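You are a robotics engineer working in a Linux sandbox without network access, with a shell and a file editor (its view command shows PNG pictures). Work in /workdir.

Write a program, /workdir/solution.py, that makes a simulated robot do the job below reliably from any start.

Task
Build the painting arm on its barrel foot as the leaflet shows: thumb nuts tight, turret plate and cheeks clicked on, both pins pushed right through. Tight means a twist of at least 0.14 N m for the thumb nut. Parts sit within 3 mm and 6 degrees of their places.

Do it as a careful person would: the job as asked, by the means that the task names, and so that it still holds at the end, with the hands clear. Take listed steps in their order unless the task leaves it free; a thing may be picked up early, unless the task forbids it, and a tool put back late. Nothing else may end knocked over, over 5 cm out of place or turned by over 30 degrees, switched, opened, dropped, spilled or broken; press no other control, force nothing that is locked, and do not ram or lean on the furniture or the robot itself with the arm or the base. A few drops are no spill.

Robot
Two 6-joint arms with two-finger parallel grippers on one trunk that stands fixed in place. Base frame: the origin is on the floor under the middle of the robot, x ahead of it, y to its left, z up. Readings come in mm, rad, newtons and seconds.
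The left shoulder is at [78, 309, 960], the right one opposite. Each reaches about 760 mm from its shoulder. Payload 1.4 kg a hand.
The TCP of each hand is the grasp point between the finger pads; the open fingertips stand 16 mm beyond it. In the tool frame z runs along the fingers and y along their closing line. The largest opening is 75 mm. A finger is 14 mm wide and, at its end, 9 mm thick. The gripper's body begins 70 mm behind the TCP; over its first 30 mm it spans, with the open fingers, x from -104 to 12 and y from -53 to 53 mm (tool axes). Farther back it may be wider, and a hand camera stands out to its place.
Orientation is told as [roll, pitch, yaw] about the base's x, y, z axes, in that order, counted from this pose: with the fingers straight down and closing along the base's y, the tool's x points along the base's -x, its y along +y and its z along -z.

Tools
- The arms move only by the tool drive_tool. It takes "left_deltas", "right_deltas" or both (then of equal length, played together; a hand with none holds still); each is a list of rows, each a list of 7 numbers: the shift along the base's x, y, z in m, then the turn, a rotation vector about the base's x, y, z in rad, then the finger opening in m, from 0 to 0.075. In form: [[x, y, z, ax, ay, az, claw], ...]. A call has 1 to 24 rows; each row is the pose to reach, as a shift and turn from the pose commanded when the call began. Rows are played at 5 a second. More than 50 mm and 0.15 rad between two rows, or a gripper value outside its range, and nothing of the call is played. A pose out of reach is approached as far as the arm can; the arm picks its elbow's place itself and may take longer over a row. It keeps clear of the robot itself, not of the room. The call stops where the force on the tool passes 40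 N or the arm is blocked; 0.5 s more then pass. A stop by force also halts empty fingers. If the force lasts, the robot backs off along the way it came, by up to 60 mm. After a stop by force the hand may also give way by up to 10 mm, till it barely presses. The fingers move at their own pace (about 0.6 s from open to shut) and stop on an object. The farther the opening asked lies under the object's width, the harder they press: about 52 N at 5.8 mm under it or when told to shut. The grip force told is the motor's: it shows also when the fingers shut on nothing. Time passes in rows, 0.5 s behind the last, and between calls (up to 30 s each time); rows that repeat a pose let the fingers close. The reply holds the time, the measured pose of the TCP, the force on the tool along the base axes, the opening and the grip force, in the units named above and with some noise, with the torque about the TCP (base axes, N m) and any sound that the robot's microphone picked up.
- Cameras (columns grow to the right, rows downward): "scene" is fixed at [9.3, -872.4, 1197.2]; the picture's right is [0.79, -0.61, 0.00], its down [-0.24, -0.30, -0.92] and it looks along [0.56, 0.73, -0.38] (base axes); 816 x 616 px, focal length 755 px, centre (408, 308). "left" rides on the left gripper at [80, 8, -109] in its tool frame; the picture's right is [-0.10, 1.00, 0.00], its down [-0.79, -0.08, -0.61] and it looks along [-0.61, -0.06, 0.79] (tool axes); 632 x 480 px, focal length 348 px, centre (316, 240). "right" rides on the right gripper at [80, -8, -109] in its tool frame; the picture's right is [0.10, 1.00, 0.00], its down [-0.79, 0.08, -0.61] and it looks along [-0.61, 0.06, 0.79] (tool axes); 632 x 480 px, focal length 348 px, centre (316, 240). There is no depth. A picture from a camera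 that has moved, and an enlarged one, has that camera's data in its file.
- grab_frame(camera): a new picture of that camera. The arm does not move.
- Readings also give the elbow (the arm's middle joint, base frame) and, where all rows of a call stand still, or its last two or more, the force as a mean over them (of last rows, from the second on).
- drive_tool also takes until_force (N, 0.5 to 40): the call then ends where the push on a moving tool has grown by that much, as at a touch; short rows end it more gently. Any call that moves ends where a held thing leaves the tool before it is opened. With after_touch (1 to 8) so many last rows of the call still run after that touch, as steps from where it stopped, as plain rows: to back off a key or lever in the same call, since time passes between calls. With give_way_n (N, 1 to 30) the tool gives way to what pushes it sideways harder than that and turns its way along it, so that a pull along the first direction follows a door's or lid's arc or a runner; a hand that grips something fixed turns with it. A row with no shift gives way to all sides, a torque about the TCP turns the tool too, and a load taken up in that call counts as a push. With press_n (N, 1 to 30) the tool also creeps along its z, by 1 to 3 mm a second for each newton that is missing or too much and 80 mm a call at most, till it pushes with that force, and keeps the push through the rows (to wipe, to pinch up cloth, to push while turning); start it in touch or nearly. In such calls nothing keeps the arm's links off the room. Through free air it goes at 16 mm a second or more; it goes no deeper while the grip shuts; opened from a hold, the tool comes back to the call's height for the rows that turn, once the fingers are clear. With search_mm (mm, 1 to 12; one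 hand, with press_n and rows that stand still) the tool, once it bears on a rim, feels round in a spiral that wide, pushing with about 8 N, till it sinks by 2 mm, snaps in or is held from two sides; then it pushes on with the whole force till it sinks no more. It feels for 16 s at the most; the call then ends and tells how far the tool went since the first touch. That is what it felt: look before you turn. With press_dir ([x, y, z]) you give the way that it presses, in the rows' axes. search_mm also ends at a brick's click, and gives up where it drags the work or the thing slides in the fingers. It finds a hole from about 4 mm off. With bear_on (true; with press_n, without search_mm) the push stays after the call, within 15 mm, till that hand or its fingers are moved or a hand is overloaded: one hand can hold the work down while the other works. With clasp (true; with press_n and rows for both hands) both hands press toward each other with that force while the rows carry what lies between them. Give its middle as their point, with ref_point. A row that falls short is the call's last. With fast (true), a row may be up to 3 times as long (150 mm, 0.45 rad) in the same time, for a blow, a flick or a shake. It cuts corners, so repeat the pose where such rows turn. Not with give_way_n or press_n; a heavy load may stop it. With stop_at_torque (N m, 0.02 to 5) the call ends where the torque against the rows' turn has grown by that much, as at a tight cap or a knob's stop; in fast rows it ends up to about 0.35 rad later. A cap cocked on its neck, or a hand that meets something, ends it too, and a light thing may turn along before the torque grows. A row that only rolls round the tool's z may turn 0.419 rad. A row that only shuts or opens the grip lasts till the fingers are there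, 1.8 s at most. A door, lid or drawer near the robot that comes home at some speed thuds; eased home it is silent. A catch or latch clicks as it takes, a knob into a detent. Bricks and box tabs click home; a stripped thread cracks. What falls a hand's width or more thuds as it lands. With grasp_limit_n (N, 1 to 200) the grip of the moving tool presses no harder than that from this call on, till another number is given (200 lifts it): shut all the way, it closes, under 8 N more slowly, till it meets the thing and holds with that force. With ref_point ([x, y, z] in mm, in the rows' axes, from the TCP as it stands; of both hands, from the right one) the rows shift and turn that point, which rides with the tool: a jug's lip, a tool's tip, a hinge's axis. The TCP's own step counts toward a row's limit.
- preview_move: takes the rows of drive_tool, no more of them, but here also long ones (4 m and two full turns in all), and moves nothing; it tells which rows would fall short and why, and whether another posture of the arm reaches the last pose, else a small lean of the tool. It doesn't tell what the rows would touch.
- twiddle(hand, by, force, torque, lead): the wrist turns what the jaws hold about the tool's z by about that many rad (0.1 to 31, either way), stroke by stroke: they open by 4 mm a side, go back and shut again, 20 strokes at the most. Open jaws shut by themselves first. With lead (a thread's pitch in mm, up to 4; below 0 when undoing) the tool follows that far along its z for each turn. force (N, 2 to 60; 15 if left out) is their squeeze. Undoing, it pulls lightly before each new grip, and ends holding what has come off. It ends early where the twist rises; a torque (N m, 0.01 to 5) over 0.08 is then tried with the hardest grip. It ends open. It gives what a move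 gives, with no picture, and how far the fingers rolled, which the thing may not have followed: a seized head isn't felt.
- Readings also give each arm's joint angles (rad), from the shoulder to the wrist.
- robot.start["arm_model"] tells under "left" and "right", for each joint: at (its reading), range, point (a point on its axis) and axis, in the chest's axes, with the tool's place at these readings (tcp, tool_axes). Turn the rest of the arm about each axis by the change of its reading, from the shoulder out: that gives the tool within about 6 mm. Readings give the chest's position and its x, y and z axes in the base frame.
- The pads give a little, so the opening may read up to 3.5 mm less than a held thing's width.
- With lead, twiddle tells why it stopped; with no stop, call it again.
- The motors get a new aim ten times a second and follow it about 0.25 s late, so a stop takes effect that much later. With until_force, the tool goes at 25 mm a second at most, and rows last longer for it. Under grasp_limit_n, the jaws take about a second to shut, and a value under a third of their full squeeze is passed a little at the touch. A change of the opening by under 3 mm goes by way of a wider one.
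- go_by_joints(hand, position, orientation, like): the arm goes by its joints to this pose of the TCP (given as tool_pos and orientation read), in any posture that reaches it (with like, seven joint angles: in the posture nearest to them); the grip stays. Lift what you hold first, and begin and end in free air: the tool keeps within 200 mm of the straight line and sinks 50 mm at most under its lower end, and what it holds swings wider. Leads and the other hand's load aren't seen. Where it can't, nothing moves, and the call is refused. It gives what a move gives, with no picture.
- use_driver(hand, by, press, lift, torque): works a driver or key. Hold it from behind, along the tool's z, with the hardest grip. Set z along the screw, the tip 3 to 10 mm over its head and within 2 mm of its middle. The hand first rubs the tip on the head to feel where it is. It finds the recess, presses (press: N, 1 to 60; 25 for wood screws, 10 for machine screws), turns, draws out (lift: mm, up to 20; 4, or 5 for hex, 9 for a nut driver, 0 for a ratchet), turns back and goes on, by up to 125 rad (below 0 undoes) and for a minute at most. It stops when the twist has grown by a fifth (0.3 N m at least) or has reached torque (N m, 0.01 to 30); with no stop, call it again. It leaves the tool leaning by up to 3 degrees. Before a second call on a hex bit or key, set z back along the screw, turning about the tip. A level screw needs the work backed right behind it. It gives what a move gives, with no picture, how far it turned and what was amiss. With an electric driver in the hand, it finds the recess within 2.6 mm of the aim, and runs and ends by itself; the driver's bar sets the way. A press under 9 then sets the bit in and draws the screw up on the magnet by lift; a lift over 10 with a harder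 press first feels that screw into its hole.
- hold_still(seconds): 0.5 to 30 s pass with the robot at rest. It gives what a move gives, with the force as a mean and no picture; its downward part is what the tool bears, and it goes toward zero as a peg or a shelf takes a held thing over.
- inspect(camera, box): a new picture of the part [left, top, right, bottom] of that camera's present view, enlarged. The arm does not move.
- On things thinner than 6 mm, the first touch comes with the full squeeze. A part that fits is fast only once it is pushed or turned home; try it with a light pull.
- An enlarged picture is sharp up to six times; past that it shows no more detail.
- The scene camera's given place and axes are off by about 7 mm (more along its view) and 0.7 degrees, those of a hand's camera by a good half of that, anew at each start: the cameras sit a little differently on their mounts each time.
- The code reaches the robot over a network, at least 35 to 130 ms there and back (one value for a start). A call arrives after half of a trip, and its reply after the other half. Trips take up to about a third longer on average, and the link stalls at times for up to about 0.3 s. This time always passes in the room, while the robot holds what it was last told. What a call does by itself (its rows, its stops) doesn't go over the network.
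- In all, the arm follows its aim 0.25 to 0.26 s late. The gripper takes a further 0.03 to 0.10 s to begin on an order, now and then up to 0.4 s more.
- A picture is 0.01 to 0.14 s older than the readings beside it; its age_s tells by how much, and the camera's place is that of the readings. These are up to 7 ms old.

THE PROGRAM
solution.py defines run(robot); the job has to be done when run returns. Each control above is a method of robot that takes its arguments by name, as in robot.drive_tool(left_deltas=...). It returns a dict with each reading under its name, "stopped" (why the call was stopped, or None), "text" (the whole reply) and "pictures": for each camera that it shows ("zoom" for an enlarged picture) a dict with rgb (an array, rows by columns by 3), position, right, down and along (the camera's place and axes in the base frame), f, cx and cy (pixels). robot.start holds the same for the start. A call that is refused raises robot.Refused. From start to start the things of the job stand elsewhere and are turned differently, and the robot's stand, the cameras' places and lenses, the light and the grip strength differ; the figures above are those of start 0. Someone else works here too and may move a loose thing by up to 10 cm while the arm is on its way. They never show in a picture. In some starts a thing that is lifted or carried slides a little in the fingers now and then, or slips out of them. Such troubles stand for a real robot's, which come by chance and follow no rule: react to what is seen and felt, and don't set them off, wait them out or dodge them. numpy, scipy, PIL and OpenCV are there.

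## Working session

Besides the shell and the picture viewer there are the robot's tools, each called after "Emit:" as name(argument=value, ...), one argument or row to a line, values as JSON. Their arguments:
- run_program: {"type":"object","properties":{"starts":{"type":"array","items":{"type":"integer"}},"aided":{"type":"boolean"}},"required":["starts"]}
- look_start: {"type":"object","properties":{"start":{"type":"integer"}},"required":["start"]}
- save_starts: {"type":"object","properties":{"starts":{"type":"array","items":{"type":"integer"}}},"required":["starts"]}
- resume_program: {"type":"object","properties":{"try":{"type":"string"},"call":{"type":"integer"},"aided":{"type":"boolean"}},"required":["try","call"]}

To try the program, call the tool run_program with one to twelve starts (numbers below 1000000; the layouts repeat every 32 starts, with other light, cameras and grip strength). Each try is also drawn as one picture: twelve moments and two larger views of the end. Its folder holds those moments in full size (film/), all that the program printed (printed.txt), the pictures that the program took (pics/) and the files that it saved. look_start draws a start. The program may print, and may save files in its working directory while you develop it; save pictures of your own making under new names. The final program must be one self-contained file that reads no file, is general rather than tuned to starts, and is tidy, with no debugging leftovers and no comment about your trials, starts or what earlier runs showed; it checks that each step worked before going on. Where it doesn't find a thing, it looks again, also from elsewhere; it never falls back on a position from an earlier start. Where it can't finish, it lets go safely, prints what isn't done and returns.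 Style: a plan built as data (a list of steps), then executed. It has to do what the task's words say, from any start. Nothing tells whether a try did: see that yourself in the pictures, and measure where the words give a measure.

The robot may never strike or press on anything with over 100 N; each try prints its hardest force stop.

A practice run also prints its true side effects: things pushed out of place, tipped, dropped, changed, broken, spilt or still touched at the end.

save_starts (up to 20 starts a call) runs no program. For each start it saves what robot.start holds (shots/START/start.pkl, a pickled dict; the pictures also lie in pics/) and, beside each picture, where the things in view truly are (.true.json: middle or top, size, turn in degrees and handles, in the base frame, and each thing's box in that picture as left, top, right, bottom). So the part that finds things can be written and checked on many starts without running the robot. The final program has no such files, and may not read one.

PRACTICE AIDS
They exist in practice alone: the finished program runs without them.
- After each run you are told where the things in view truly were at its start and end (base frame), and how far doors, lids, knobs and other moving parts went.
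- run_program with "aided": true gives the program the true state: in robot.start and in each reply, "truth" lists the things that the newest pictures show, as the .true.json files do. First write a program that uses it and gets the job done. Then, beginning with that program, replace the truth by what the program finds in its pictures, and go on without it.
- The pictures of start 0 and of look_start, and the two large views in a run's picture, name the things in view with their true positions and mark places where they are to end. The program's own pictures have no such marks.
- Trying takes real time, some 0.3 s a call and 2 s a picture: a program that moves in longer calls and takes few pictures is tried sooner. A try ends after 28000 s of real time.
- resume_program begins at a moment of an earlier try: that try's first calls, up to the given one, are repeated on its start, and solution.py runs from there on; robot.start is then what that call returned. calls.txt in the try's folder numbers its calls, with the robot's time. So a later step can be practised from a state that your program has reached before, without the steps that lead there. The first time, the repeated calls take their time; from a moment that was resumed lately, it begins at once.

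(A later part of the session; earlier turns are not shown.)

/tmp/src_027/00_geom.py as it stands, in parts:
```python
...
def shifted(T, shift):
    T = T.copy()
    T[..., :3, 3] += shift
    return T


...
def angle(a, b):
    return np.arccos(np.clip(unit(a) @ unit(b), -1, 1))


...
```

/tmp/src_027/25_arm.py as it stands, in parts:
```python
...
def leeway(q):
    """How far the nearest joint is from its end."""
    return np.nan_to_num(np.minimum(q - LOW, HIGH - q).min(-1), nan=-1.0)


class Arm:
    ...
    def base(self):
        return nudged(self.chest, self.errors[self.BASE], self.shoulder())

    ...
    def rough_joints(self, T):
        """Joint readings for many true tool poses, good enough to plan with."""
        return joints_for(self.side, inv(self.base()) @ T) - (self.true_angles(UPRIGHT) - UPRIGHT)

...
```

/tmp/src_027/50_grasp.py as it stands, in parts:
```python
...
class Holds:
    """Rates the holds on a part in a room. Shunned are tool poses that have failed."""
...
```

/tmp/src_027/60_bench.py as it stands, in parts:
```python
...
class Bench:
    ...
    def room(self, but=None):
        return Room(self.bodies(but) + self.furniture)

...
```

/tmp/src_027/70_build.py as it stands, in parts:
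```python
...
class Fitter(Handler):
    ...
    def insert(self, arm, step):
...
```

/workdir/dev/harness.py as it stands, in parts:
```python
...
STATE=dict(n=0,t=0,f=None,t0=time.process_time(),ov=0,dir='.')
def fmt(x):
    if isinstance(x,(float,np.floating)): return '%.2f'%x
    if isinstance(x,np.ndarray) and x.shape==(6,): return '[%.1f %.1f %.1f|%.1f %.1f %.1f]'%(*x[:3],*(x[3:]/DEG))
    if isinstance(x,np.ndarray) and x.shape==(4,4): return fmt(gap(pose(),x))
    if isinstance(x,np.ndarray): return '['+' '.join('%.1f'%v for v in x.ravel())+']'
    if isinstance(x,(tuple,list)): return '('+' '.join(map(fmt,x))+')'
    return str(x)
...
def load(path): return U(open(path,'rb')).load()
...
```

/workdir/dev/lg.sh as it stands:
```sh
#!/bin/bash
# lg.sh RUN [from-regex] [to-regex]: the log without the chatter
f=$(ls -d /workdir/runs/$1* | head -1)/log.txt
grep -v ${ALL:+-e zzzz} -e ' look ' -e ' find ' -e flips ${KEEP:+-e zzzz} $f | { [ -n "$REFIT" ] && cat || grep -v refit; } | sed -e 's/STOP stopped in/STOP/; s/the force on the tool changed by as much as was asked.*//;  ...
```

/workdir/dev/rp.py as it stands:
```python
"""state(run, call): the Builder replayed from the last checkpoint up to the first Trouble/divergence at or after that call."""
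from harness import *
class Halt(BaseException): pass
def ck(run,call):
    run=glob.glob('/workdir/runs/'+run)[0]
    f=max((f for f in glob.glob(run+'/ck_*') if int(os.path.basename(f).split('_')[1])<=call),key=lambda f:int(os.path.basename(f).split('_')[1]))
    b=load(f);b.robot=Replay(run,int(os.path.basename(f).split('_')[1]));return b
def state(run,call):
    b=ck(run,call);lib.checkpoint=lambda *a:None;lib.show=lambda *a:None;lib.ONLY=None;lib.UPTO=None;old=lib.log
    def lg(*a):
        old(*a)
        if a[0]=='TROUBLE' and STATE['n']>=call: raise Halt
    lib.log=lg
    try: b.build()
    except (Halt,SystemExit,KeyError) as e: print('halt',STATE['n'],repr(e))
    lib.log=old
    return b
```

```bash
cd /workdir; cat src/50_grasp.py
```

```text
# ---------------------------------------------------------------- choosing grasps

PUT_DOWN_COST = 3.0


@dataclass
class Grasps:
    """Ways to take hold of a part: tool poses in its frame by [variant, family], with a width and a cost each."""
    tools: np.ndarray
    widths: np.ndarray
    costs: np.ndarray


@functools.cache
def grasps_of(kind, fine=False):
    """The proper grasps of a part; if fine, in small steps and with the makeshift ones."""
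    found, points = [], kind.shape.cover(2.5)
    for (point, axis, width, cost), side, turn, (depth, extra) in itertools.product(
            [grip for grip in kind.grips if fine or grip[3] < MAKESHIFT], (1, -1),
            np.arange(0, 360, 3 if fine else 10) * DEG, ((7, 0), (11, 0.15), (13.5, 0.5))):
        z = rot(axis * turn) @ (EX if axis[2] else EZ)
        T = pose(point - depth * z, np.column_stack([np.cross(side * axis, z), side * axis, z]))
        x, y, z = put(inv(T), points).T
        under_finger = (x < 8.5) & np.any([(z < end + 1.5) & (x > back - 1.5) for end, back, _ in FINGER_STEPS], 0)
        if not ((under_finger & (np.abs(y) > width / 2 + 0.8)) | (z < np.where(x < 16, -58, -95))).any():
            found.append((T, width, cost + extra))
    tools, widths, costs = (np.array(column) for column in zip(*found))
    return Grasps(np.array(kind.variants)[:, None] @ tools, widths, costs)


def rough_grasps(kind, T):
    """Grasps of the part at T that may be askew, for the fingers to square it as they close.

    Returns them in the mat's frame, with the gaps they need as their widths, and (square grasp, width) for each.
    """
    fine, own, found = grasps_of(kind, True), Room([(kind.shape, T)]), []
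    square = (T @ fine.tools).reshape(-1, 4, 4)
    widths, costs = (np.tile(column, len(fine.tools)) for column in (fine.widths, fine.costs))
    alike = np.round(square[:, :3] * (6, 6, 25, 0.7)).reshape(len(square), -1)
    index = np.unique(alike + 0.0, axis=0, return_index=True)[1]
    index = index[square[index, 2, 2] < -0.2]
    square, widths, costs = square[index], widths[index], costs[index]
    line, pads = square[:, :3, 1], square[:, :3, 3] + 9 * square[:, :3, 2]
    levelling = np.arcsin(line[:, 2:].clip(-1, 1)) * unit(np.cross(EZ, line))
    for yaw, share in itertools.product(vec(0, 12, -12, 24, -24) * DEG, (0, 0.5, 1)):
        R = rz(yaw) @ Rotation.from_rotvec(share * levelling).as_matrix()
        tools = square.copy()
        tools[:, :3, :3], tools[:, :3, 3] = R @ square[:, :3, :3], pads - 9 * (R @ square[:, :3, 2:3])[..., 0]
        skew = np.hypot(yaw, share * norm(levelling, axis=1))
        gaps = np.minimum(widths + 36 * np.sin(skew), WIDEST - 8)
        ok = (skew < 29 * DEG) & ((share == 0) | (norm(levelling, axis=1) > 8 * DEG))
        askew = ok & (skew > 0)
        ok[askew] = own.takes_hand(tools[askew], gaps[askew] + 6, (0, 0, 0))
        found.append((tools[ok], gaps[ok], (costs + 5 * skew)[ok], square[ok], widths[ok]))
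    tools, gaps, costs, square, widths = (np.concatenate(column) for column in zip(*found))
    return Grasps(tools[None], gaps, costs), list(zip(inv(T) @ square, widths))


def pokes_at(point, way):
    """The ways to set the shut fingertips 4 mm short of a point, so as to push it along the way."""
    tip, found = box(-7, 7, -8.5, 8.5, 6, 16.3), []
    for yaw, pitch, roll in itertools.product(*(np.arange(*r) * DEG for r in ((0, 360, 15), (0, 80, 10), (0, 360, 30)))):
        R = rz(yaw) @ ry(-pitch) @ rz(roll - yaw) @ DOWN
        corners = tip @ R.T
        foremost = corners[corners @ way > (corners @ way).max() - 2.5]
        if len(foremost) > 1 and (pitch or not yaw):
            found.append(pose(point - 4 * way - foremost.mean(0), R))
    return Grasps(np.array([found]), np.full(len(found), -8.0), np.zeros(len(found)))


def flat_tops(kind, T):
    """Up to three points on top of a lying part that a fingertip can bear on, with their cost."""
    top, points = Room([(kind.shape, T)]), put(T, kind.shape.cover(2.5))
    around = top.headroom(points[:, None] + layer(circle(0, 0, 4, 8), 0), 0) + MARGINS[0]
    points, found = points[(np.abs(around) < 3).all(1)], []
    while len(points) and len(found) < 3:
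        away = norm((points - put(T, kind.middle))[:, :2], axis=1)
        found.append((points[away.argmin()], away.min() / 40))
        points = points[norm(points - found[-1][0], axis=1) > 25]
    return found


@dataclass
class Move:
    """A hold on a part, and what it is for: to fit it, to put it down at 'rest', to tow it or to drag it to 'rest'.

    The part is first taken to be turned by 'relabel', which leaves it looking the same. The hand goes to 'grasp'
    with its fingers over 'gap' apart; as they close to 'width', the part settles into the hold 'square'.
    """
    purpose: str
    arm: Arm
    cost: float
    grasp: np.ndarray
    gap: float
    square: np.ndarray | None = None
    width: float = 0.0
    relabel: np.ndarray = field(default_factory=pose)
    rest: np.ndarray | None = None


@dataclass
class Stopover:
    """A pose to put a part down in, the costs of its holds by [arm, family], and the cost of lying so."""
    T: np.ndarray
    holds: np.ndarray
    cost: float
    exact: np.ndarray | None = None


class Holds:
    """Rates the holds on a part in a room. Shunned are tool poses that have failed."""

    def __init__(self, room, arms, kind, grasps=None, shunned=()):
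        self.room, self.arms, self.kind, self.shunned = room, arms, kind, shunned
        self.grasps = grasps or grasps_of(kind)

    def at(self, T, way=-EZ, stroke=20.0, among=True, rough=False):
        """The cost of each [arm, variant, family] hold on the part at T, where it comes in along the way."""
        tools = T @ self.grasps.tools
        costs = np.full((len(self.arms), *tools.shape[:2]), np.inf)
        for arm, out, allowed in zip(self.arms, costs, np.broadcast_to(among, costs.shape)):
            index = np.nonzero(allowed & (tools[..., 2, 2] < 0.1))
            at, widths = tools[index], self.grasps.widths[index[1]]
            q = arm.rough_joints(np.array([at, shifted(at, -(stroke + 12) * way), backed(at, 35)]))
            spare = np.minimum(leeway(q), q[..., 2] - 0.35).min(0)
            wrist = put(inv(arm.chest), at[:, :3, 3] - 170 * at[:, :3, 2])
            ok = (spare > 0.08) & (arm.side * wrist[:, 1] < 170)
            ok[ok] = off_the_trunk(inv(arm.base()) @ at[ok])
            checks = [(at, 8, True)] + ([] if rough else [(at, 8, False), (at, 0, False), (backed(at, 20), 8, False),
                                                          (shifted(at, -stroke * way), 0, False)])
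            for poses, extra, hull_only in checks:
                ok[ok] = self.room.takes_hand(poses[ok], (widths[ok] + extra).clip(0), TIGHT, hull_only)
            cost = np.arccos((at[:, :3, 2] @ way).clip(-1, 1)) + 4 * (0.3 - spare).clip(0) + 0.1 * np.abs(q[0, :, 5])
            cost[ok] += 0.5 * ~self.room.takes_hand(at[ok], widths[ok] + 14, ROOMY, rough)
            for T_failed in self.shunned:
                alike = (at[:, :3, :3] * T_failed[:3, :3]).sum((1, 2)) > 2.85
                cost += 1.5 * (alike & (norm(at[:, :3, 3] - T_failed[:3, 3], axis=1) < 20))
            out[index] = np.where(ok, cost, np.inf)
        return costs

    def alike(self, grasp):
        """Which [variant, family] grasps differ little from this one."""
        return np.abs((self.grasps.tools - grasp)[..., :3, :] * (50, 50, 50, 1)).max((2, 3)) < 11

    def distinct(self, costs, most):
        """The cheapest (arm, variant, family) entries whose holds differ clearly."""
        costs = costs.copy()
        for _ in range(most):
            if not np.isfinite(costs).any():
                return
            a, variant, family = np.unravel_index(costs.argmin(), costs.shape)
            costs[a, self.alike(self.grasps.tools[variant, family])[:costs.shape[1]]] = np.inf
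            yield a, variant, family

    def spots(self):
        """Some open places on the mat."""
        cell = MAP_CELLS[1]
        bare = np.abs(self.room.heights(1) - MARGINS[1]) < 0.1
        space = cv2.distanceTransform(bare.astype(np.uint8), cv2.DIST_L2, 5) * cell
        for _ in range(6):
            i, j = np.unravel_index(space.argmax(), space.shape)
            yield np.r_[MAP_LOW + vec(i, j) * cell, 0]
            cv2.circle(space, (int(j), int(i)), int(80 / cell), 0, -1)

    def stopovers(self):
        """Poses in which the part can be put down, their holds rated roughly."""
        found, spots, flat = [], list(self.spots()), Room([])
        for rest, lean in self.kind.rests:
            rest = shifted(rest, -put(rest, self.kind.shape.centre) * (1, 1, 0))
            tools = shifted(rest @ self.grasps.tools, TABLE * EZ)
            among = flat.takes_hand(tools.reshape(-1, 4, 4), np.tile(self.grasps.widths + 8, len(tools)), TIGHT, True)
            for spot, yaw in itertools.product(spots, np.arange(0, 359 / self.kind.symmetry(rest), 30) * DEG):
                T = pose(spot, rz(yaw)) @ rest
                shadow = put(T, self.kind.shape.cover(5)) * (1, 1, 0)
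                clear, spacious = (np.abs(self.room.headroom(shadow, k) + MARGINS[k]).max() < 0.1 for k in (2, 3))
                if clear and among.any():
                    costs = self.at(T, among=among.reshape(tools.shape[:2]), rough=True)
                    found.append(Stopover(T, costs.min(1), PUT_DOWN_COST + 0.15 / lean + 0.7 * (not spacious)))
        return found

    def sweeps(self, nut):
        """(arm, first grasp, angle) for turning the nut about its axis, the best first."""
        costs = self.at(nut, stroke=8) + self.grasps.costs
        worst, options = costs, []
        for steps in range(1, 9):
            worst = np.maximum(worst, np.roll(costs, steps, 1))
            options += [(worst[index] + 6 / steps, index, steps) for index in self.distinct(worst, 4)]
        return [(self.arms[a], self.grasps.tools[variant, family], steps * 2 * np.pi / costs.shape[1])
                for _, (a, variant, family), steps in sorted(options)]


class Planner(Holds):
    """Finds how to bring a part to a step's goal, by way of put-downs on the mat where one grasp won't do."""

    def __init__(self, room, arms, step, goal, shunned=()):
        super().__init__(room, arms, step.kind, None, shunned)
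        self.step, self.goal = step, goal
        self.places = np.min([self.at(shifted(goal, -slack * step.way), step.way, step.stroke - slack) + 0.4 * k
                              for k, slack in enumerate(step.slacks)], 0)

    def outlook(self):
        """The cost still to come for each [arm, family] hold, and for each stopover."""
        to_go, values = self.places.min(1), []
        for _ in range(4):
            values = [stop.cost + (stop.holds + self.grasps.costs + to_go).min() for stop in self.stopovers]
            to_go = np.min([to_go] + [stop.holds + value for stop, value in zip(self.stopovers, values)], 0)
        return to_go, values

    def value(self, picks):
        """The cost of the whole way to the goal, given the costs of the first holds."""
        picks = picks.min(1) + self.grasps.costs
        direct = (picks + self.places.min(1)).min()
        return direct if direct < PUT_DOWN_COST + 1.5 else (picks + self.outlook()[0]).min()

    def ways_on(self, picks):
        """The best stopovers to go to with these picks, rated exactly, and the cost from each on."""
        while True:
            values = self.outlook()[1]
            totals = [(picks.min(1) + stop.holds).min() + value for stop, value in zip(self.stopovers, values)]
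            best = [(self.stopovers[k], values[k]) for k in np.argsort(totals)[:min(6, np.isfinite(totals).sum())]]
            unsure = [stop for stop, _ in best if stop.exact is None]
            if not unsure:
                return best
            for stop in unsure:
                stop.exact = self.at(stop.T)
                stop.holds = stop.exact.min(1)

    def moves(self, T, picks, direct=True):
        """The first moves of the plans that lead from T to the goal, the best first."""
        picks = picks + self.grasps.costs
        moves = self.pairs(picks, self.places, None, 12) if direct else []
        yield from (move for move in moves if move.cost < PUT_DOWN_COST + 1.5 and self.deliverable(move))
        moves = [move for move in moves if move.cost >= PUT_DOWN_COST + 1.5]
        self.stopovers = [stop for stop in self.stopovers if pieces(T, stop.T, 25) > 1]
        for stop, value in self.ways_on(picks):
            moves += self.pairs(picks, stop.exact + value, stop.T, 3)
        yield from filter(self.deliverable, sorted(moves, key=lambda move: move.cost))

    def pairs(self, picks, places, rest, most):
        """The cheapest pairs of a pick and a place with the same hold."""
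        variants, moves = self.kind.variants, []
        for a, _, family in self.distinct((picks.min(1) + places.min(1))[:, None], most):
            costs = picks[a, :, family, None] + places[a, :, family] + 0.4 * (1 - np.eye(len(variants)))
            i, j = np.unravel_index(costs.argmin(), costs.shape)
            hold = self.grasps.tools[j, family], self.grasps.widths[family]
            moves.append(Move("fit" if rest is None else "put down", self.arms[a], costs[i, j], *hold, *hold,
                              variants[i] @ inv(variants[j]), rest))
        return sorted(moves, key=lambda move: move.cost)

    def deliverable(self, move):
        """Whether the arm can bring the part to where the move sets it down."""
        step, load = self.step, Part(self.kind, self.goal, None, inv(move.grasp))
        above = shifted(self.goal, -(step.stroke + 12) * step.way) if move.rest is None else shifted(move.rest, 15 * EZ)
        passable = self.room.passable(move.arm, above @ move.grasp, move.width, load)
        if move.rest is None and not passable:
            self.places[self.arms.index(move.arm), self.alike(move.grasp)] = np.inf
        return passable


class Fetcher(Holds):
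    """Finds how to get a part out of a place where no proper grasp fits."""

    def __init__(self, room, arms, kind, T, shunned=()):
        grasps, self.squares = rough_grasps(kind, T)
        super().__init__(room, arms, kind, grasps, shunned)
        self.T, self.points = T, put(T, kind.shape.cover(5))
        self.others = Room([body for body in room.bodies if body[0] is not MAT and body[0] is not LEAFLET])

    def bumps(self, points, room, level, lift):
        """Whether the part would come nearer to anything at these points than it is now, and than the margin."""
        now, then = (room.headroom(p + lift * EZ, level).min() for p in (self.points, points))
        return then < min(now, 0) - 1

    def tows(self, way, far):
        """Moves that lift the part out with a rough grasp, the best first."""
        costs = self.at(pose(), way, far) + self.grasps.costs
        for a, _, k in self.distinct(costs, 20):
            tool, (square, width) = self.grasps.tools[0, k], self.squares[k]
            if not self.bumps(put(tool @ inv(square), self.kind.shape.cover(5)), self.others, 1, 20):
                yield Move("tow", self.arms[a], costs[a, 0, k], inv(self.T) @ tool, self.grasps.widths[k], square, width)

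    def slides(self):
        """The shifts that the part has room for and that make it easier to get, with their cost."""
        def distance(points):
            return min(norm((points.mean(0) - arm.shoulder())[:2]) for arm in self.arms)

        for way in layer(circle(0, 0, 1, 16), 0):
            for far in range(10, 330, 10):
                moved = self.points + far * way
                if self.bumps(moved, self.room, 0, 2) or self.bumps(moved, self.others, 2, 8) or moved[:, 0].min() < TABLE_EDGE + 15:
                    break
                if far in (20, 50, 80, 120, 160, 210, 260, 320):
                    costs = self.at(pose(far * way), rough=True) + self.grasps.costs
                    if np.isfinite(costs).any():
                        yield costs.min() - 0.6 * np.log(np.isfinite(costs).sum()) + far / 100, min(far, 160) * way
                    elif 500 < distance(moved) < distance(self.points) - 12:
                        yield distance(moved) / 20, min(far, 160) * way

    def drags(self):
        """Moves that drag the part along under a fingertip, the best first."""
        moves, with_part = [], Room(self.room.bodies + [(self.kind.shape, self.T)])
        slides = sorted(self.slides(), key=lambda slide: slide[0])[:12]
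        for point, extra in flat_tops(self.kind, self.T):
            pokes = pokes_at(point, -EZ)
            starts = Holds(with_part, self.arms, self.kind, pokes, self.shunned).at(pose())
            tips = Holds(self.room, self.arms, self.kind, pokes)
            for ease, shift in slides:
                costs = starts
                for share in np.linspace(1, 0, int(norm(shift) / 25) + 2)[:-1]:
                    costs = np.maximum(costs, tips.at(pose(share * shift - 4 * EZ), among=np.isfinite(costs)))
                moves += [Move("drag", self.arms[a], ease + extra + costs[a, 0, k], inv(self.T) @ pokes.tools[0, k], 0,
                               rest=shifted(self.T, shift)) for a, _, k in tips.distinct(costs, 2)]
        return sorted(moves, key=lambda move: move.cost)
```

```bash
cd /workdir; cat src/25_arm.py; cat src/40_room.py
```

```text
# ---------------------------------------------------------------- the arms

SIDES = {"right": 1, "left": -1}
DOWN = np.diag([-1.0, 1, -1])
LOW = vec(-2.583, -1.536, 0.035, -1.536, 0.035, -2.059)
HIGH = vec(3.019, 2.059, 3.054, 1.536, 3.107, 2.059)
UPRIGHT, PARKED = vec(0, 0.7, 1.1, 1.3, np.pi / 2, 0), vec(-0.45, -0.15, 1.3, 1.2, np.pi / 2, 0)
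WRIST_TO_TCP = vec(44, 0, 166.3)
WIDEST = 75.0
FINGER_SECTIONS = [(16, -5.1, 0, 2.95), (1, -18.3, 0, 5.3), (-14, -32.3, 1, 8.4), (-29, -44.8, 1.75, 15.2),
                   (-42, -62.8, 3.1, 20.1), (-49, -96, 3, 24), (-62, -96, 3, 25)]


def finger(side):
    """One finger with its pad at y = 0."""
    layers = [layer(rect(back, 6.1, side * inner, side * outer), z) for z, back, inner, outer in FINGER_SECTIONS]
    return [np.r_[a, b] for a, b in zip(layers, layers[1:])]


FINGERS = {side: Shape(finger(side)) for side in (1, -1)}
FINGER_STEPS = [(16.3, -7, 8.5), (5.2, -32, 9.7), (-10, -32, 17.5), (-12.7, -53, 17.5), (-33, -81, 23.5), (-47, -96, 26)]
FINGER_BULK = [box(back, 7, 0, outer, z - 24, z) for z, back, outer in FINGER_STEPS]
FINGER_TIP, FINGER_ROOT = Shape(FINGER_BULK[:2], step=2), Shape(FINGER_BULK[2:], step=4)
PALM = Shape([box(-102, 11, -51, 51, -94, -68), turned(-44, 0, [(29, -92), (29, -192)], n=10),
              box(-94, -70, -18, 18, -112, -92)], step=8)
LENS = Shape([prism(circle(85.7, -120.4, 15.3, 4, 82 * DEG), -20, 20, 1), box(0, 80, -14, 14, -127, -115)], step=8)
LIMBS = [Shape([box(-42, 42, -45, 45, -45, 305)], step=15),
         Shape([np.r_[box(-45, 45, -42, 42, -40, 85), box(200, 282, -42, 42, 22, 96)]], step=15),
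         Shape([box(-32, 68, -32, 32, -30, 108)], step=10)]
PLATFORM = Solid(box(-62, 152, -425, 425, -167, -104))
TRUNK = Shape([box(-62, 163, -425, 425, -167, -93), turned(0, 0, [(112, -104), (112, 500)], n=12),
               *mirrored(turned(60, 300, [(62, -104), (62, 50)], n=10), 1)], step=25)


def off_the_trunk(tools):
    """For tool poses from the chest, whether the robot would let the gripper come that near to its platform."""
    points = np.r_[box(-96, 7, -46, 46, -70, -47), box(-32, 7, -30, 30, -10, 5), box(-60, 7, -38, 38, -33, -13)]
    heights = (points @ tools[:, :3, :3].swapaxes(1, 2) + tools[:, None, :3, 3]) @ PLATFORM.normals.T
    return norm((heights + PLATFORM.offsets).clip(0), axis=2).min(1) > 28


def fingers_at(T, opening):
    return [(FINGERS[side], T @ pose((0, side * opening / 2, 0))) for side in (1, -1)]


def limb_poses(side, q):
    """Upper arm, forearm, wrist and tool for these joint angles, from the chest."""
    A = rz(side * q[0])
    upper = pose(vec(60, -300 * side, 0) + 20 * A[:, 0], A @ ry(q[1]))
    fore = pose(put(upper, (0, 0, 264)), A @ ry(q[1] + q[2] - np.pi / 2))
    W = A @ ry(q[1] + q[2] + q[3] - np.pi)
    wrist = pose(put(fore, (245, 0, 60)) - 74 * W[:, 2], W)
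    R = W @ rx(-side * (q[4] - np.pi / 2)) @ rz(-side * q[5]) @ DOWN
    return upper, fore, wrist, pose(wrist[:3, 3] + R @ WRIST_TO_TCP, R)


def joint_axes(side, q):
    """A point on each joint's axis, its direction, and the torque (N m) that the arm's weight puts on it."""
    upper, fore, wrist, tool = limb_poses(side, q)
    points = np.array([(60, -300 * side, 0), upper[:3, 3], fore[:3, 3], put(wrist, (0, 0, 74)), *[wrist[:3, 3]] * 2])
    axes = np.array([side * EZ, *[upper[:3, 1]] * 3, -side * wrist[:3, 0], side * tool[:3, 2]])
    centres = np.r_[(points[1:4] + points[2:5]) / 2, [points[4] + 70 * tool[:3, 2]]]
    borne = vec(1.5, 1.0, 0.5, 0.9) * (vec(1, 2, 3, 5) >= np.arange(6)[:, None])
    levers = (borne[..., None] * (centres - points[:, None])).sum(1)
    return points, axes, 9.81e-3 * (np.cross(levers, -EZ) * axes).sum(1)


def joints_for(side, T):
    """The joint angles for tool poses (..., 4, 4) from the chest; nan where there are none."""
    R = T[..., :3, :3]
    w = T[..., :3, 3] - R @ WRIST_TO_TCP - (60, -300 * side, 0)
    bearing = np.arctan2(w[..., 1], w[..., 0])
    c, s, U = np.cos(bearing)[..., None], np.sin(bearing)[..., None], R * (-1, 1, -1)
    ahead, left, up = c * U[..., 0, :] + s * U[..., 1, :], c * U[..., 1, :] - s * U[..., 0, :], U[..., 2, :]
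    pitch = np.arctan2(ahead[..., 2], up[..., 2])
    front = np.cos(pitch)[..., None] * ahead - np.sin(pitch)[..., None] * up
    r, z = np.hypot(w[..., 0], w[..., 1]) - 20 + 74 * np.sin(pitch), w[..., 2] + 74 * np.cos(pitch)
    forearm_length = np.hypot(245, 60)
    cos = (r * r + z * z - 264 ** 2 - forearm_length ** 2) / (2 * 264 * forearm_length)
    bend = np.where(np.abs(cos) < 0.99, np.arccos(cos.clip(-1, 1)), np.nan)
    shoulder = np.arctan2(r, z) - np.arctan2(forearm_length * np.sin(bend), 264 + forearm_length * cos)
    elbow = bend + np.arctan2(60, 245)
    return np.stack([side * bearing, shoulder, elbow, np.pi + pitch - shoulder - elbow,
                     np.pi / 2 + side * np.arcsin(left[..., 2].clip(-1, 1)),
                     side * np.arctan2(front[..., 1], front[..., 0])], -1)


def leeway(q):
    """How far the nearest joint is from its end."""
    return np.nan_to_num(np.minimum(q - LOW, HIGH - q).min(-1), nan=-1.0)


class Arm:
    """One arm: where its tool truly is for given joint readings, learned from its camera's pictures.

    The errors are a Kalman filter's state: joint offsets, sag under the arm's weight, the shoulder's place,
    the camera's mount, a local rest that changes slowly with the posture, and the encoders' rounding.
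    """
    OFFSET, SAG, BASE, MOUNT, LOCAL, ROUNDING = (slice(k, k + 6) for k in range(0, 36, 6))
    LOCAL_SPREAD, ROUNDING_SPREAD = spread(0.7, 0.12), np.eye(6) * 0.0007 ** 2

    def __init__(self, hand, chest, mount):
        self.hand, self.side, self.chest, self.mount = hand, SIDES[hand], chest, mount
        self.errors = np.zeros(36)
        self.errors[self.SAG] = (0, 0.0008, 0.002, 0.009, 0.025, 0)
        self.cov = block_diag(np.diag((vec(0.6, 0.8, 1.0, 2, 2, 2) * DEG) ** 2),
                              np.diag(vec(0, 0.0006, 0.003, 0.005, 0.01, 0) ** 2), spread((9, 12, 4), 0.5),
                              spread(1.5, 0.4), self.LOCAL_SPREAD, self.ROUNDING_SPREAD)
        self.q = self.aim = None
        self.aim_checks = 0
        self.opening = self.width = WIDEST
        self.load = None

    def take(self, reply):
        """Takes in the readings of a reply."""
        q = np.delete(reply[self.hand + "_joint angles"], 2)
        self.read = pose(reply[self.hand + "_tool_pos"],
                         Rotation.from_euler("xyz", reply[self.hand + "_orientation"]).as_matrix() @ DOWN)
        self.width = reply[self.hand + "_width"]
        self.force = vec(*reply.get(self.hand + "_mean force", reply[self.hand + "_force"]))
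        self.torque = vec(*reply[self.hand + "_wrist_torque"])
        if self.q is not None and (q != self.q).any():
            kept = np.ones(36)
            kept[self.LOCAL], kept[self.ROUNDING] = np.exp(-norm(q - self.q) / 0.5), 0
            self.errors *= kept
            self.cov *= np.outer(kept, kept)
            self.cov[self.LOCAL, self.LOCAL] += (1 - kept[self.LOCAL][0] ** 2) * self.LOCAL_SPREAD
            self.cov[self.ROUNDING, self.ROUNDING] += self.ROUNDING_SPREAD
        self.q = q

    def imagined(self, q, width, load):
        """The same arm at other joint readings, with another load."""
        arm = copy.copy(self)
        arm.q, arm.width, arm.load = q, width, load
        return arm

    def shoulder(self):
        return put(self.chest, (60, -300 * self.side, 0))

    def forget_aim(self):
        """Takes the commanded pose (from the chest) to be the one that is read."""
        self.aim, self.aim_checks = limb_poses(self.side, self.q)[3], 1

    def check_aim(self):
        """In free air the readings scatter about the commanded pose."""
        self.aim_checks = min(self.aim_checks + 1, 3)
        self.aim = nudged(self.aim, gap(self.aim, limb_poses(self.side, self.q)[3]) / self.aim_checks)

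    def aimed(self):
        """The true pose that the tool is commanded to."""
        return self.tool(joints_for(self.side, self.aim))

    def true_angles(self, q):
        e = self.errors
        return q + e[self.OFFSET] + e[self.ROUNDING] * (q is self.q) + e[self.SAG] * joint_axes(self.side, q)[2]

    def base(self):
        return nudged(self.chest, self.errors[self.BASE], self.shoulder())

    def tool(self, q=None):
        """The tool's true pose on the mat for these readings (the present ones if none)."""
        T = self.base() @ limb_poses(self.side, self.true_angles(self.q if q is None else q))[3]
        return nudged(T @ nudged(pose(), self.errors[self.MOUNT]), self.errors[self.LOCAL])

    def slopes(self, pivot):
        """How the tool's pose, about the pivot, changes with the errors."""
        def rigid(R, about):
            return np.block([[R, np.cross(R.T, pivot - about).T], [np.zeros((3, 3)), R]])

        points, axes, torques = joint_axes(self.side, self.true_angles(self.q))
        base, T = self.base(), self.tool()
        points, axes = put(base, points), axes @ base[:3, :3].T
        J = np.r_[np.cross(axes, pivot - points).T, axes.T]
        return np.c_[J, J * torques, rigid(np.eye(3), points[0]), rigid(T[:3, :3], T[:3, 3]),
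                     rigid(np.eye(3), T[:3, 3]), J]

    def camera(self):
        """The camera's pose and its covariance."""
        T = self.tool() @ self.mount
        H = self.slopes(T[:3, 3])
        return T, H @ self.cov @ H.T

    def learn(self, seen, cov):
        """Takes in a measured pose of the camera."""
        before, H = self.errors.copy(), self.slopes(seen[:3, 3])
        gain = self.cov @ H.T @ np.linalg.inv(H @ self.cov @ H.T + cov)
        for _ in range(3):
            self.errors = before + gain @ (gap(self.tool() @ self.mount, seen) + H @ (self.errors - before))
        self.cov = self.cov - gain @ H @ self.cov
        self.cov = (self.cov + self.cov.T) / 2

    def rough_joints(self, T):
        """Joint readings for many true tool poses, good enough to plan with."""
        return joints_for(self.side, inv(self.base()) @ T) - (self.true_angles(UPRIGHT) - UPRIGHT)

    def joints(self, T):
        """The joint readings at which the tool truly has this pose; nan if there are none."""
        q = self.rough_joints(T)
        for _ in range(2):
            if leeway(q) > -0.5:
                q = q + self.rough_joints(T) - self.rough_joints(self.tool(q))
        return q

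    def bodies(self, q=None):
        """The arm as (shape, pose) bodies: two fingers, palm, lens, then the limbs from the wrist back."""
        q = self.q if q is None else q
        T, base = self.tool(q), self.base()
        limbs = [(shape, base @ P) for shape, P in zip(LIMBS, limb_poses(self.side, self.true_angles(q)))]
        return [*fingers_at(T, self.width), (PALM, T), (LENS, T), *limbs[::-1]]

# ---------------------------------------------------------------- room to move

MARGINS, MAP_CELLS = (1.0, 3.0, 7.0, 14.0, 14.0), (1.0, 1.5, 3.0, 4.0, 4.0)
FLOORS = np.r_[np.add(MARGINS[:4], TABLE), 45]    # the last map also leaves room for things that have been moved
MAP_LOW, MAP_HIGH = vec(-700, -760), vec(460, 760)
TIGHT, ROOMY, WIDE = (0, 1, 2), (1, 2, 3), (4, 4, 4)


@functools.lru_cache(300)
def tops(shape, place, level):
    """The heights of a placed shape, grown by a margin, as (slices, patch) pieces of a map."""
    T, margin, cell, patches = np.reshape(place, (4, 4)), MARGINS[level], MAP_CELLS[level], []
    for solid in shape.solids:
        normals, corners = solid.normals @ T[:3, :3].T, put(T, solid.corners)[:, :2]
        low, high = ((np.clip(c, MAP_LOW, MAP_HIGH) - MAP_LOW) // cell
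                     for c in (corners.min(0) - margin - cell, corners.max(0) + margin + cell))
        x, y = (MAP_LOW[k] + (np.arange(low[k], high[k]) + 0.5) * cell for k in (0, 1))
        top, bottom = np.full((2, len(x), len(y)), vec(1e4, -1e4)[:, None, None], np.float32)
        for n, d in zip(normals, solid.offsets - normals @ T[:3, 3] - margin):
            z = -(n[0] * x[:, None] + n[1] * y + d) / (n[2] if abs(n[2]) > 1e-4 else 1e-4)
            np.minimum(top, z, top) if n[2] >= -1e-4 else np.maximum(bottom, z, bottom)
        patches.append((tuple(map(slice, low.astype(int), high.astype(int))), np.where(top > bottom, top, TABLE)))
    return patches


class Room:
    """The space above a set of bodies, as height maps with narrower and wider margins."""

    def __init__(self, bodies):
        self.bodies, self.maps = bodies, {}

    def heights(self, level):
        if level not in self.maps:
            size = ((MAP_HIGH - MAP_LOW) // MAP_CELLS[level]).astype(int)
            heights = self.maps[level] = np.full(size, FLOORS[level], np.float32)
            for shape, T in self.bodies:
                for where, patch in tops(shape, tuple(T.ravel()), level):
                    np.maximum(heights[where], patch, heights[where])
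        return self.maps[level]

    def headroom(self, points, level):
        heights = self.heights(level)
        i, j = (((points[..., k] - MAP_LOW[k]) / MAP_CELLS[level]).astype(np.int32).clip(0, heights.shape[k] - 1)
                for k in (0, 1))
        return points[..., 2] - heights[i, j]

    def takes(self, poses, points, level):
        """For each pose, whether the points that ride on it are all in the free."""
        rows, points = poses[:, :3].astype(np.float32), np.c_[points, np.ones(len(points))].T.astype(np.float32)
        return np.concatenate([self.headroom((rows[k:k + 200] @ points).swapaxes(1, 2), level).min(1) > 0
                               for k in range(0, len(rows), 200)] + [np.zeros(0, bool)])

    def takes_hand(self, tools, openings, levels, rough=False):
        """For each tool pose, whether the hand has room with its fingers that far open."""
        free, halves = np.ones(len(tools), bool), np.minimum(np.reshape(openings, (-1, 1)), WIDEST) / 2
        for shape, step, level, side in ((FINGER_TIP, 3.5, levels[0], 1), (FINGER_TIP, 3.5, levels[0], -1),
                                         (PALM, 11, levels[2], 0), (LENS, 11, levels[2], 0),
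                                         (FINGER_ROOT, 6, levels[1], 1), (FINGER_ROOT, 6, levels[1], -1)):
            poses = shifted(tools, side * halves * tools[:, :3, 1])[free]
            free[free] = self.takes(poses, (shape.hull if rough else shape.cover(step)) * (1, side or 1, 1), level)
        return free

    def takes_path(self, arm, path, levels, openings):
        """Whether the arm, with what it holds, can pass through these joint readings."""
        limbs = np.array([limb_poses(arm.side, q) for q in path])
        ends = [arm.tool(path[k]) @ inv(arm.base() @ limbs[k, 3]) for k in (0, -1)]
        tools = np.array([(ends[0] + share * (ends[1] - ends[0])) @ arm.base() @ T
                          for share, T in zip(np.linspace(0, 1, len(path)), limbs[:, 3])])
        return (all(self.takes_hand(tools, opening, levels).all() for opening in openings)
                and all(self.takes(arm.base() @ limbs[:, k], LIMBS[k].cover(20), 3).all() for k in (1, 2))
                and (not arm.load or self.takes(tools @ arm.load.in_hand, arm.load.shape.cover(4), levels[0]).all()))

    def exits(self, arm, q, opening):
        """Ways up into the open from these joint readings: (height, joint readings to pass)."""
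        found = []
        for back in (0, 40):
            out = arm.joints(backed(arm.tool(q), back)) if back else q
            if back and not (leeway(out) > 0.04 and self.takes_path(arm, np.array([out]), TIGHT, [opening])):
                break
            for lift in (0, 30, 60, 100, 150, 220):
                up = raised(arm, out, lift)
                if up is not None and (not lift or self.takes_path(arm, joint_line(arm, out, up)[1:], TIGHT, [opening])):
                    found.append((lift + back, [out] * bool(back) + [up] * bool(lift)))
            if len(found) > 2 or arm.load:
                break
        return found

    def route(self, arm, goal, opening, levels=WIDE):
        """The legs (joint readings, opening) of a way to the goal, as low as is safe; None if there is none."""
        pairs = sorted(itertools.product(self.exits(arm, arm.q, arm.width), self.exits(arm, goal, opening)),
                       key=lambda pair: pair[0][0] + pair[1][0])
        for detour in ([], [PARKED]):
            for (_, out), (_, back_in) in pairs:
                down = [*detour, *back_in[::-1], goal]
                across = [[arm.q, *out][-1], *down[:len(detour) + 1]]
                if all(self.takes_path(arm, joint_line(arm, a, b), levels, {arm.width, opening})
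                       for a, b in itertools.pairwise(across)):
                    return [(q, None) for q in out] + [(q, None if arm.load else opening) for q in down]
        return None

    def passable(self, arm, tool, opening, load=None):
        """Whether the arm has a way from its parking place to the tool's pose."""
        q = arm.joints(tool)
        return leeway(q) > 0.04 and self.route(arm.imagined(PARKED, opening, load), q, opening) is not None


def pieces(A, B, step):
    """In how many steps of that length a move between two poses is made; a turn counts at an arm of 300 mm."""
    move = gap(A, B)
    return max(norm(move[:3]), 300 * norm(move[3:])) / step


def joint_line(arm, a, b, step=12.0):
    tools = [limb_poses(arm.side, q)[3] for q in np.linspace(a, b, 7)]
    return np.linspace(a, b, int(6 * max(pieces(A, B, step) for A, B in zip(tools, tools[1:]))) + 2)


def raised(arm, q, lift):
    """The joint readings with the tool that much higher, and nearer to the shoulder if need be."""
    T = arm.tool(q)
    inward = unit((arm.shoulder() - T[:3, 3]) * (1, 1, 0))
    for share in (0, 0.3, 0.6, 1, -0.3):
        up = arm.joints(shifted(T, lift * (EZ + share * inward))) if lift else q
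        if leeway(up) > 0.04 or not lift:
            return up
    return None
```

```bash
cd /workdir; cat dev/t_plan.py | head -40; ls dev dev/*.pkl; python - <<'E'
import json,glob
for s in range(16):
    f=glob.glob(f'shots/{s}/**/*scene*.true.json',recursive=True)
    d=json.load(open(f[0]))
    d=d if isinstance(d,list) else d.get('things',d)
    t=[x for x in d if 'barrel' in str(x.get('name',''))]
    print(s,[{k:v for k,v in x.items() if k in('name','middle','top','turn')} for x in t][:1])
E
```

```text
"""Plans the whole job offline with ideal moves."""
from harness import *
STATE['dir']='view'
class Ideal(Builder):
    def pick(s,part,move,lift):
        part.T=part.T@move.relabel;s.held=part;a=part.T@move.grasp;s.o+=' | %s %s c%.1f w%.0f t%.0f'%(move.purpose,move.arm.hand[0],move.cost,move.width,angle(a[:3,2],-EZ)/DEG);s.cost=max(s.cost,move.cost)
        if move.purpose=='tow':
            s.o+=' sk%.0f'%(norm(gap(move.grasp,move.square)[3:])/DEG);arm=move.arm;arm.q=arm.joints(a);arm.load=part;arm.width=move.width;part.in_hand=inv(move.square);part.T=a@part.in_hand
    def set_aside(s,arm):
        rest=s.resting_place(arm);arm.load=None;arm.q=PARKED;arm.width=75
        if rest is None: raise Trouble('no rest')
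        if not any(angle(rest[2,:3],(r@V)[2,:3])<.02 for r,_ in s.held.kind.rests for V in s.held.kind.variants): s.o+=' ODD'
        s.put_down(arm,rest)
    def put_down(s,arm,rest): s.held.T=rest;s.o+=' @%d,%d'%tuple(rest[:2,3])
    def drag(s,part,move):
        a=part.T@move.grasp;s.o+=' | DRAG %s c%.1f t%.0f %s'%(move.arm.hand[0],move.cost,angle(a[:3,2],-EZ)/DEG,fmt(gap(part.T,move.rest)[:2]));part.T=move.rest
def ideal(old):
    b=Ideal(None);b.arms=old.arms;b.furniture=[old.furniture[0],(CLOTH,pose()),(LEAFLET,pose(190*EX))];b.parts=[Part(BARREL,pose(),None)];b.fitted={'barrel':b.parts[0]}
    b.lost=[Part(p.kind,p.T,p.cov) for p in old.parts[1:]]
    for p in list(b.lost): b.found(p)
    for arm in b.arms: arm.q=PARKED;arm.load=None
    return b
def plan(b,only=None):
    out=[];ok=True
    for phase in('ready','fit'):
        for st in PLAN:
            if phase=='ready' and st.home: continue
            t0=time.time();b.o='';b.cost=0;part=b.part_for(st) if phase=='fit' else b.rooms_to_come(st)[0];T0=part.T
            try:
                if only and st.home: pass
                elif phase=='ready': b.make_ready(st)
                else:
                    pl=Planner(b.room(part),b.arms,st,b.goal(st))
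                    for hop in range(7):
                        if b.advance(part,pl): break
                    else: raise Trouble('hops')
            except Trouble as e:
                b.o+=' NONE(%s) %s'%(e,fmt(T0));ok&=phase=='ready'
            if phase=='fit':
                if st.finish=='screw' and not only:
dev/body_D.pkl
dev/err.pkl
dev/found_0.pkl
dev/found_1.pkl
dev/found_11.pkl
dev/found_12.pkl
dev/found_13.pkl
dev/found_15.pkl
dev/found_2.pkl
dev/found_3.pkl
dev/found_5.pkl
dev/found_6.pkl
dev/found_9.pkl
dev/scenes.pkl

dev:
__pycache__
body_D.pkl
build.py
cad.py
cam.py
dims.json
ed.py
err.pkl
err.py
fallback.py
fitcad.py
fitfinger.py
found_0.pkl
found_1.pkl
found_11.pkl
found_12.pkl
found_13.pkl
found_15.pkl
found_2.pkl
found_3.pkl
found_5.pkl
found_6.pkl
found_9.pkl
g1.py
g2.py
g3.py
harness.py
hb.py
kin.py
lg.sh
lib.py
loc0.py
loc1.py
loc2.py
mk.py
mock.py
mode.json
ortho.py
ov.py
rp.py
s_body.py
s_finger.py
s_nut.py
s_rep.py
s_stair.py
s_survey.py
scenes.pkl
sheet.py
show.py
stub.py
t1.py
t_aim.py
t_aim2.py
t_body.py
t_body2.py
t_body3.py
t_cast.py
t_cell.py
t_col.py
t_droop.py
t_find.py
t_kal.py
t_leaf.py
t_mat.py
t_mat2.py
t_mock.py
t_plan.py
t_rest.py
t_top.py
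t_why.py
tab.py
truth.py
txt.py
0 []
1 []
2 []
3 []
4 []
5 []
6 []
7 []
8 []
9 []
10 []
11 []
12 []
13 []
14 []
15 []
```

```bash
cd /workdir; cat dev/t_mat2.py | head -20; cat > dev/t_tur.py <<'E'
from harness import *
STATE['dir']='view'
import rp
b=rp.ck('027_start6',1181)
print(fmt(b.arms[0].base()),fmt(b.arms[1].base()))
part=[p for p in b.parts if p.kind is TURRET][0]
for dx in (-60,-40,-20,-10,0,10,20):
    T=shifted(part.T,dx*EX)
    h=Holds(b.room(part),b.arms,TURRET)
    c=h.at(T,-EZ,20)
    arm=b.arms[1];tools=(T@h.grasps.tools)[0]
    q=arm.rough_joints(tools);lw=leeway(q)
    ok=np.isfinite(c[1,0])
    print(dx,ok.sum(),(lw>0.08).sum(),(lw>0).sum(),[ (round(angle(t[:3,2],-EZ)/DEG),np.round(qq,2).tolist()) for t,qq in zip(tools[ok][:2],q[ok][:2])])
E
python dev/t_tur.py; for r in runs/027_*; do python - $r <<'E'
import sys;sys.path.insert(0,'dev')
import rp
from harness import *
b=rp.ck(sys.argv[1][5:],100)
print(sys.argv[1],fmt(-b.arms[1].base()[:3,3]))
E
done
```

```text
from lib import *
S=pickle.load(open('dev/scenes.pkl','rb'));ims=[]
for s in map(int,sys.argv[1:]):
    st=pickle.load(open(f'shots/{s}/start.pkl','rb'));O,T0=S[s%32];t0=time.time();p=st['pictures']['scene']
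    T=find_mat(p)
    if T is None: print(s,'NONE');continue
    v=View(p,T);W=[(MAT,pose()),(BARREL.shape,pose())];f=fit_camera([v],spread(.5,.1),W,W)
    c=picture_pose(p);o=''
    for h in SIDES:
        q=st['pictures'][h];u=View(q,shifted(picture_pose(q),-O));n=u.shows(GRID[0]).sum();t=sample(u.tint,[u.middle,*u.pixel(GRID[0][u.shows(GRID[0])])])
        o+=' | %s n%d %s L%.1f m%.2f'%(h[0],n,u.colour_cast(),np.percentile(t[:,2],75),u.mat.mean())
    t=sample(v.tint,v.pixel(GRID[0][v.shows(GRID[0])]))
    print(s,'%.2f'%f.score,(put(c@inv(T),(0,0,0))-O).round(),v.cast,'L%.1f'%np.median(t[:,2]),o,flush=True)
[-564.5 3.4 206.3|-0.2 -0.5 -0.0] [-564.2 5.3 205.6|0.1 -0.9 0.0]
-60 10 207 210 [(0, [0.12, 1.22, 0.71, 1.23, 1.57, 1.69]), (10, [0.22, 1.28, 0.58, 1.26, 1.4, -1.35])]
-40 0 36 36 []
-20 0 0 0 []
-10 0 0 0 []
0 0 0 0 []
10 0 0 0 []
20 0 0 0 []
runs/027_start10 [449.9 -53.6 -204.7]
runs/027_start14 [455.4 -52.1 -207.5]
runs/027_start3 [556.5 45.0 -208.1]
runs/027_start4 [502.0 -55.3 -205.0]
runs/027_start44 [553.2 -55.4 -206.3]
runs/027_start5 [462.7 -104.1 -206.2]
runs/027_start6 [563.8 -6.2 -205.9]
runs/027_start8 [515.5 46.6 -207.7]
```

```bash
cd /workdir; for s in 44 8 4; do REFIT=1 W=170 dev/lg.sh 027_start$s 'CHECKPOINT turret' 'CHECKPOINT far cheek' | grep -v creep | head -$([ $s = 44 ] && echo 24 || echo 7); done; grep -h "plan " runs/02[0-3]*/log.txt | grep -E " (57|6[0-9]\.[0-9]+) (57|6[0-9])" | cut -c1-120
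```

```text
892 CHECKPOINT turret plate cpu 119
892 plan tow left 2.73 57 64.48 None [68.6 204.1 21.7|86.7 107.1 -38.6]
900 refit TURRET ((0.64 [0.3 0.3 0.2|-0.0 -0.1 0.5]) (0.64 [0.3 0.3 0.2|-0.0 -0.1 0.5])) 343.90 (0.07 0.16)
902 at grasp [0.2 -0.5 -3.2|0.3 0.2 0.1] [-4.5 0.5 0.6]
903 at grasp [-0.1 0.7 -0.7|0.3 0.2 0.2] [-6.4 0.3 0.2]
904 closed 57 55.50 [-1.1 1.1 -1.3|0.2 0.2 -0.1] [-0.5 0.3 1.6]
906 refit TURRET ((0.45 [1.0 -1.1 1.0|0.1 1.3 -0.8]) (0.37 [1.3 -2.8 1.9|-1.3 0.3 -0.3]) (0.41 [-0.7 -1.1 1.1|0.2 1.2 -6.5]) (0.39 [-1.8 -3.2 0.7|0.2 0.1 -15.1]) (0.38 [-
907 lifted 55.50 [-0.2 0.0 0.9|-7.5 0.7 -8.3]
910 refit TURRET ((0.39 [-0.5 -2.3 -0.4|-0.1 -0.1 -1.9]) (0.66 [0.0 -5.4 -0.9|-0.4 -0.1 0.3]) (0.29 [-1.6 1.2 -0.7|-1.6 -0.3 -0.0]) (0.63 [0.0 -5.4 -0.9|-0.4 -0.1 0.7]) (
918 refit TURRET ((0.64 [-0.0 0.0 0.2|0.2 0.2 0.0]) (0.64 [-0.0 0.0 0.2|0.2 0.2 0.0]) (0.33 [-0.1 -0.2 6.4|-0.7 0.1 -0.0]) (0.64 [-0.0 0.0 0.3|0.2 0.1 0.0]) (0.61 [-0.2 -
920 put down [-0.1 -1.0 -0.1|-0.4 -0.0 0.1] [-0.8 -0.3 2.3]
927 refit TURRET ((0.64 [-0.1 0.2 -0.1|-0.1 0.0 0.5]) (0.63 [-0.1 0.2 -0.1|-0.1 0.0 0.5])) 347.60 (0.10 0.18)
927 plan fit left 1.93 57 57 None [-123.4 166.0 61.8|-145.2 -84.7 -25.5]
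935 refit TURRET ((0.64 [0.1 0.2 0.0|0.6 -0.0 0.1]) (0.64 [0.1 0.2 -0.0|0.7 -0.0 0.1])) 259.86 (0.12 0.24)
937 at grasp [-0.7 -0.3 -0.8|-0.1 0.0 -0.1] [-0.6 -0.5 0.8]
938 closed 57 56.10 [-0.7 0.8 -0.8|0.0 0.1 0.2] [-0.5 0.1 0.6]
942 refit TURRET ((0.61 [-0.2 -0.1 1.2|-0.5 0.3 0.3])) 240.02 (0.24 0.51)
943 lifted 56.10 [1.2 -0.0 -0.1|0.1 -0.6 -0.3]
951 refit SERVO ((0.42 [0.2 0.0 0.1|0.2 -0.2 -0.7]) (0.44 [0.0 0.1 0.0|0.3 -0.1 -1.0])) 144.79 (0.17 0.26)
951 refit TURRET ((0.72 [-0.0 -0.7 0.1|-0.1 -0.1 0.6]) (0.73 [-0.0 -0.8 0.1|-0.1 -0.1 0.6]) (0.73 [-0.0 -0.8 0.1|-0.1 -0.1 0.6])) 417.65 (0.16 0.25)
951 MISS [-3.1 1.6 -22.6|0.1 0.5 -1.3] [0.2 0.1 1.1]
953 ran up [0.8 -0.6 -13.1|-0.2 -0.4 -0.3]
955 ran up [1.2 0.2 -12.2|0.2 -0.2 -0.0]
957 ran up [-0.1 0.5 -15.0|0.1 0.1 0.2]
806 CHECKPOINT turret plate cpu 108
806 plan fit left 2.86 57 57 None [70.0 202.2 20.9|122.0 -122.0 10.7]
814 refit TURRET ((0.70 [0.2 0.3 0.3|-0.1 0.1 0.1]) (0.70 [0.2 0.3 0.3|-0.1 0.1 0.1])) 391.59 (0.04 0.11)
816 at grasp [0.2 -0.6 1.2|0.0 -0.4 0.0] [-4.7 -0.1 1.2]
817 closed 57 55.50 [0.2 -0.4 2.4|0.1 -0.3 -0.3] [2.5 0.4 0.2]
821 refit TURRET ((0.75 [-0.0 -0.9 -0.2|0.0 -0.8 -0.2])) 268.27 (0.11 0.30)
822 lifted 55.50 [2.0 0.1 -2.2|0.8 -0.1 0.3]
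872 CHECKPOINT turret plate cpu 126
872 plan fit left 1.90 57 57 None [70.0 207.8 25.7|110.4 110.4 -29.6]
878 refit TURRET ((0.61 [0.2 0.3 0.3|-0.1 -0.0 -0.0]) (0.61 [0.2 0.3 0.3|-0.1 -0.0 -0.0])) 308.29 (0.05 0.16)
880 at grasp [-0.1 0.5 -0.6|0.4 0.0 0.2] [-5.3 1.7 0.0]
881 closed 57 55.70 [-1.5 1.3 -1.9|0.4 -0.0 0.2] [-2.2 0.5 0.8]
885 refit TURRET ((0.50 [-0.1 -1.1 0.2|-0.1 -0.1 -0.2])) 201.57 (0.19 0.21)
886 lifted 55.70 [0.6 -0.0 2.3|0.1 0.4 0.2]
876 plan put down left 8.83 65.04 65.04 [-117.8 164.4 0.0|0.0 0.0 30.0] [66.7 194.5 26.3|80.0 119.8 -29.1]
1035 plan put down left 9.17 65.04 65.04 [-104.9 246.2 0.0|0.0 0.0 60.0] [66.7 194.5 26.3|80.0 119.8 -29.1]
1056 plan put down left 11.17 65.04 65.04 [-104.9 246.2 0.0|0.0 0.0 60.0] [67.8 183.4 26.5|79.4 119.8 -29.0]
1175 plan put down left 15.64 65.04 65.04 [-104.9 246.2 0.0|0.0 0.0 60.0] [64.2 174.5 27.8|77.9 131.1 -20.7]
910 plan put down left 8.80 65.04 65.04 [-127.0 81.0 0.0|0.0 0.0 0.0] [66.7 194.5 26.3|80.0 119.8 -29.1]
932 plan put down left 10.80 65.04 65.04 [-127.0 81.0 0.0|0.0 0.0 0.0] [67.3 183.1 26.4|79.5 120.4 -28.7]
950 plan put down left 11.96 65.04 65.04 [-127.0 81.0 0.0|0.0 0.0 0.0] [64.5 178.7 27.6|82.6 129.3 -21.8]
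970 plan put down left 13.07 65.04 65.04 [-127.0 81.0 0.0|0.0 0.0 0.0] [61.4 176.9 27.8|81.2 130.3 -21.3]
990 plan put down left 12.94 65.04 65.04 [-127.0 81.0 0.0|0.0 0.0 0.0] [59.0 175.1 27.8|80.4 130.7 -21.1]
1010 plan put down left 14.44 65.04 65.04 [-127.0 81.0 0.0|0.0 0.0 0.0] [56.4 173.6 27.9|80.3 130.5 -21.4]
1031 plan put down left 16.44 65.04 65.04 [-127.0 81.0 0.0|0.0 0.0 0.0] [53.9 172.1 28.2|78.5 131.1 -21.3]
1052 plan put down left 16.44 65.04 65.04 [-127.0 81.0 0.0|0.0 0.0 0.0] [50.7 169.9 28.0|78.1 131.6 -20.9]
```

```bash
cd /workdir; ls runs/027_start6/ov | grep -E '^(1189|1200)'; python - <<'E'
import cv2,glob,numpy as np
p='runs/027_start6/ov/'
fs=[p+f for f in ('1189_examine_0.jpg','1189_examine_1.jpg','1200_examine_0.jpg','1200_examine_1.jpg')]
ims=[cv2.resize(cv2.imread(f),(632,480)) for f in fs]
cv2.imwrite('view/a.png',np.vstack([np.hstack(ims[:2]),np.hstack(ims[2:])]))
E
```

```text
1189_examine_0.jpg
1189_examine_1.jpg
1189_examine_2.jpg
1200_examine_0.jpg
1200_examine_1.jpg
1200_examine_2.jpg
```

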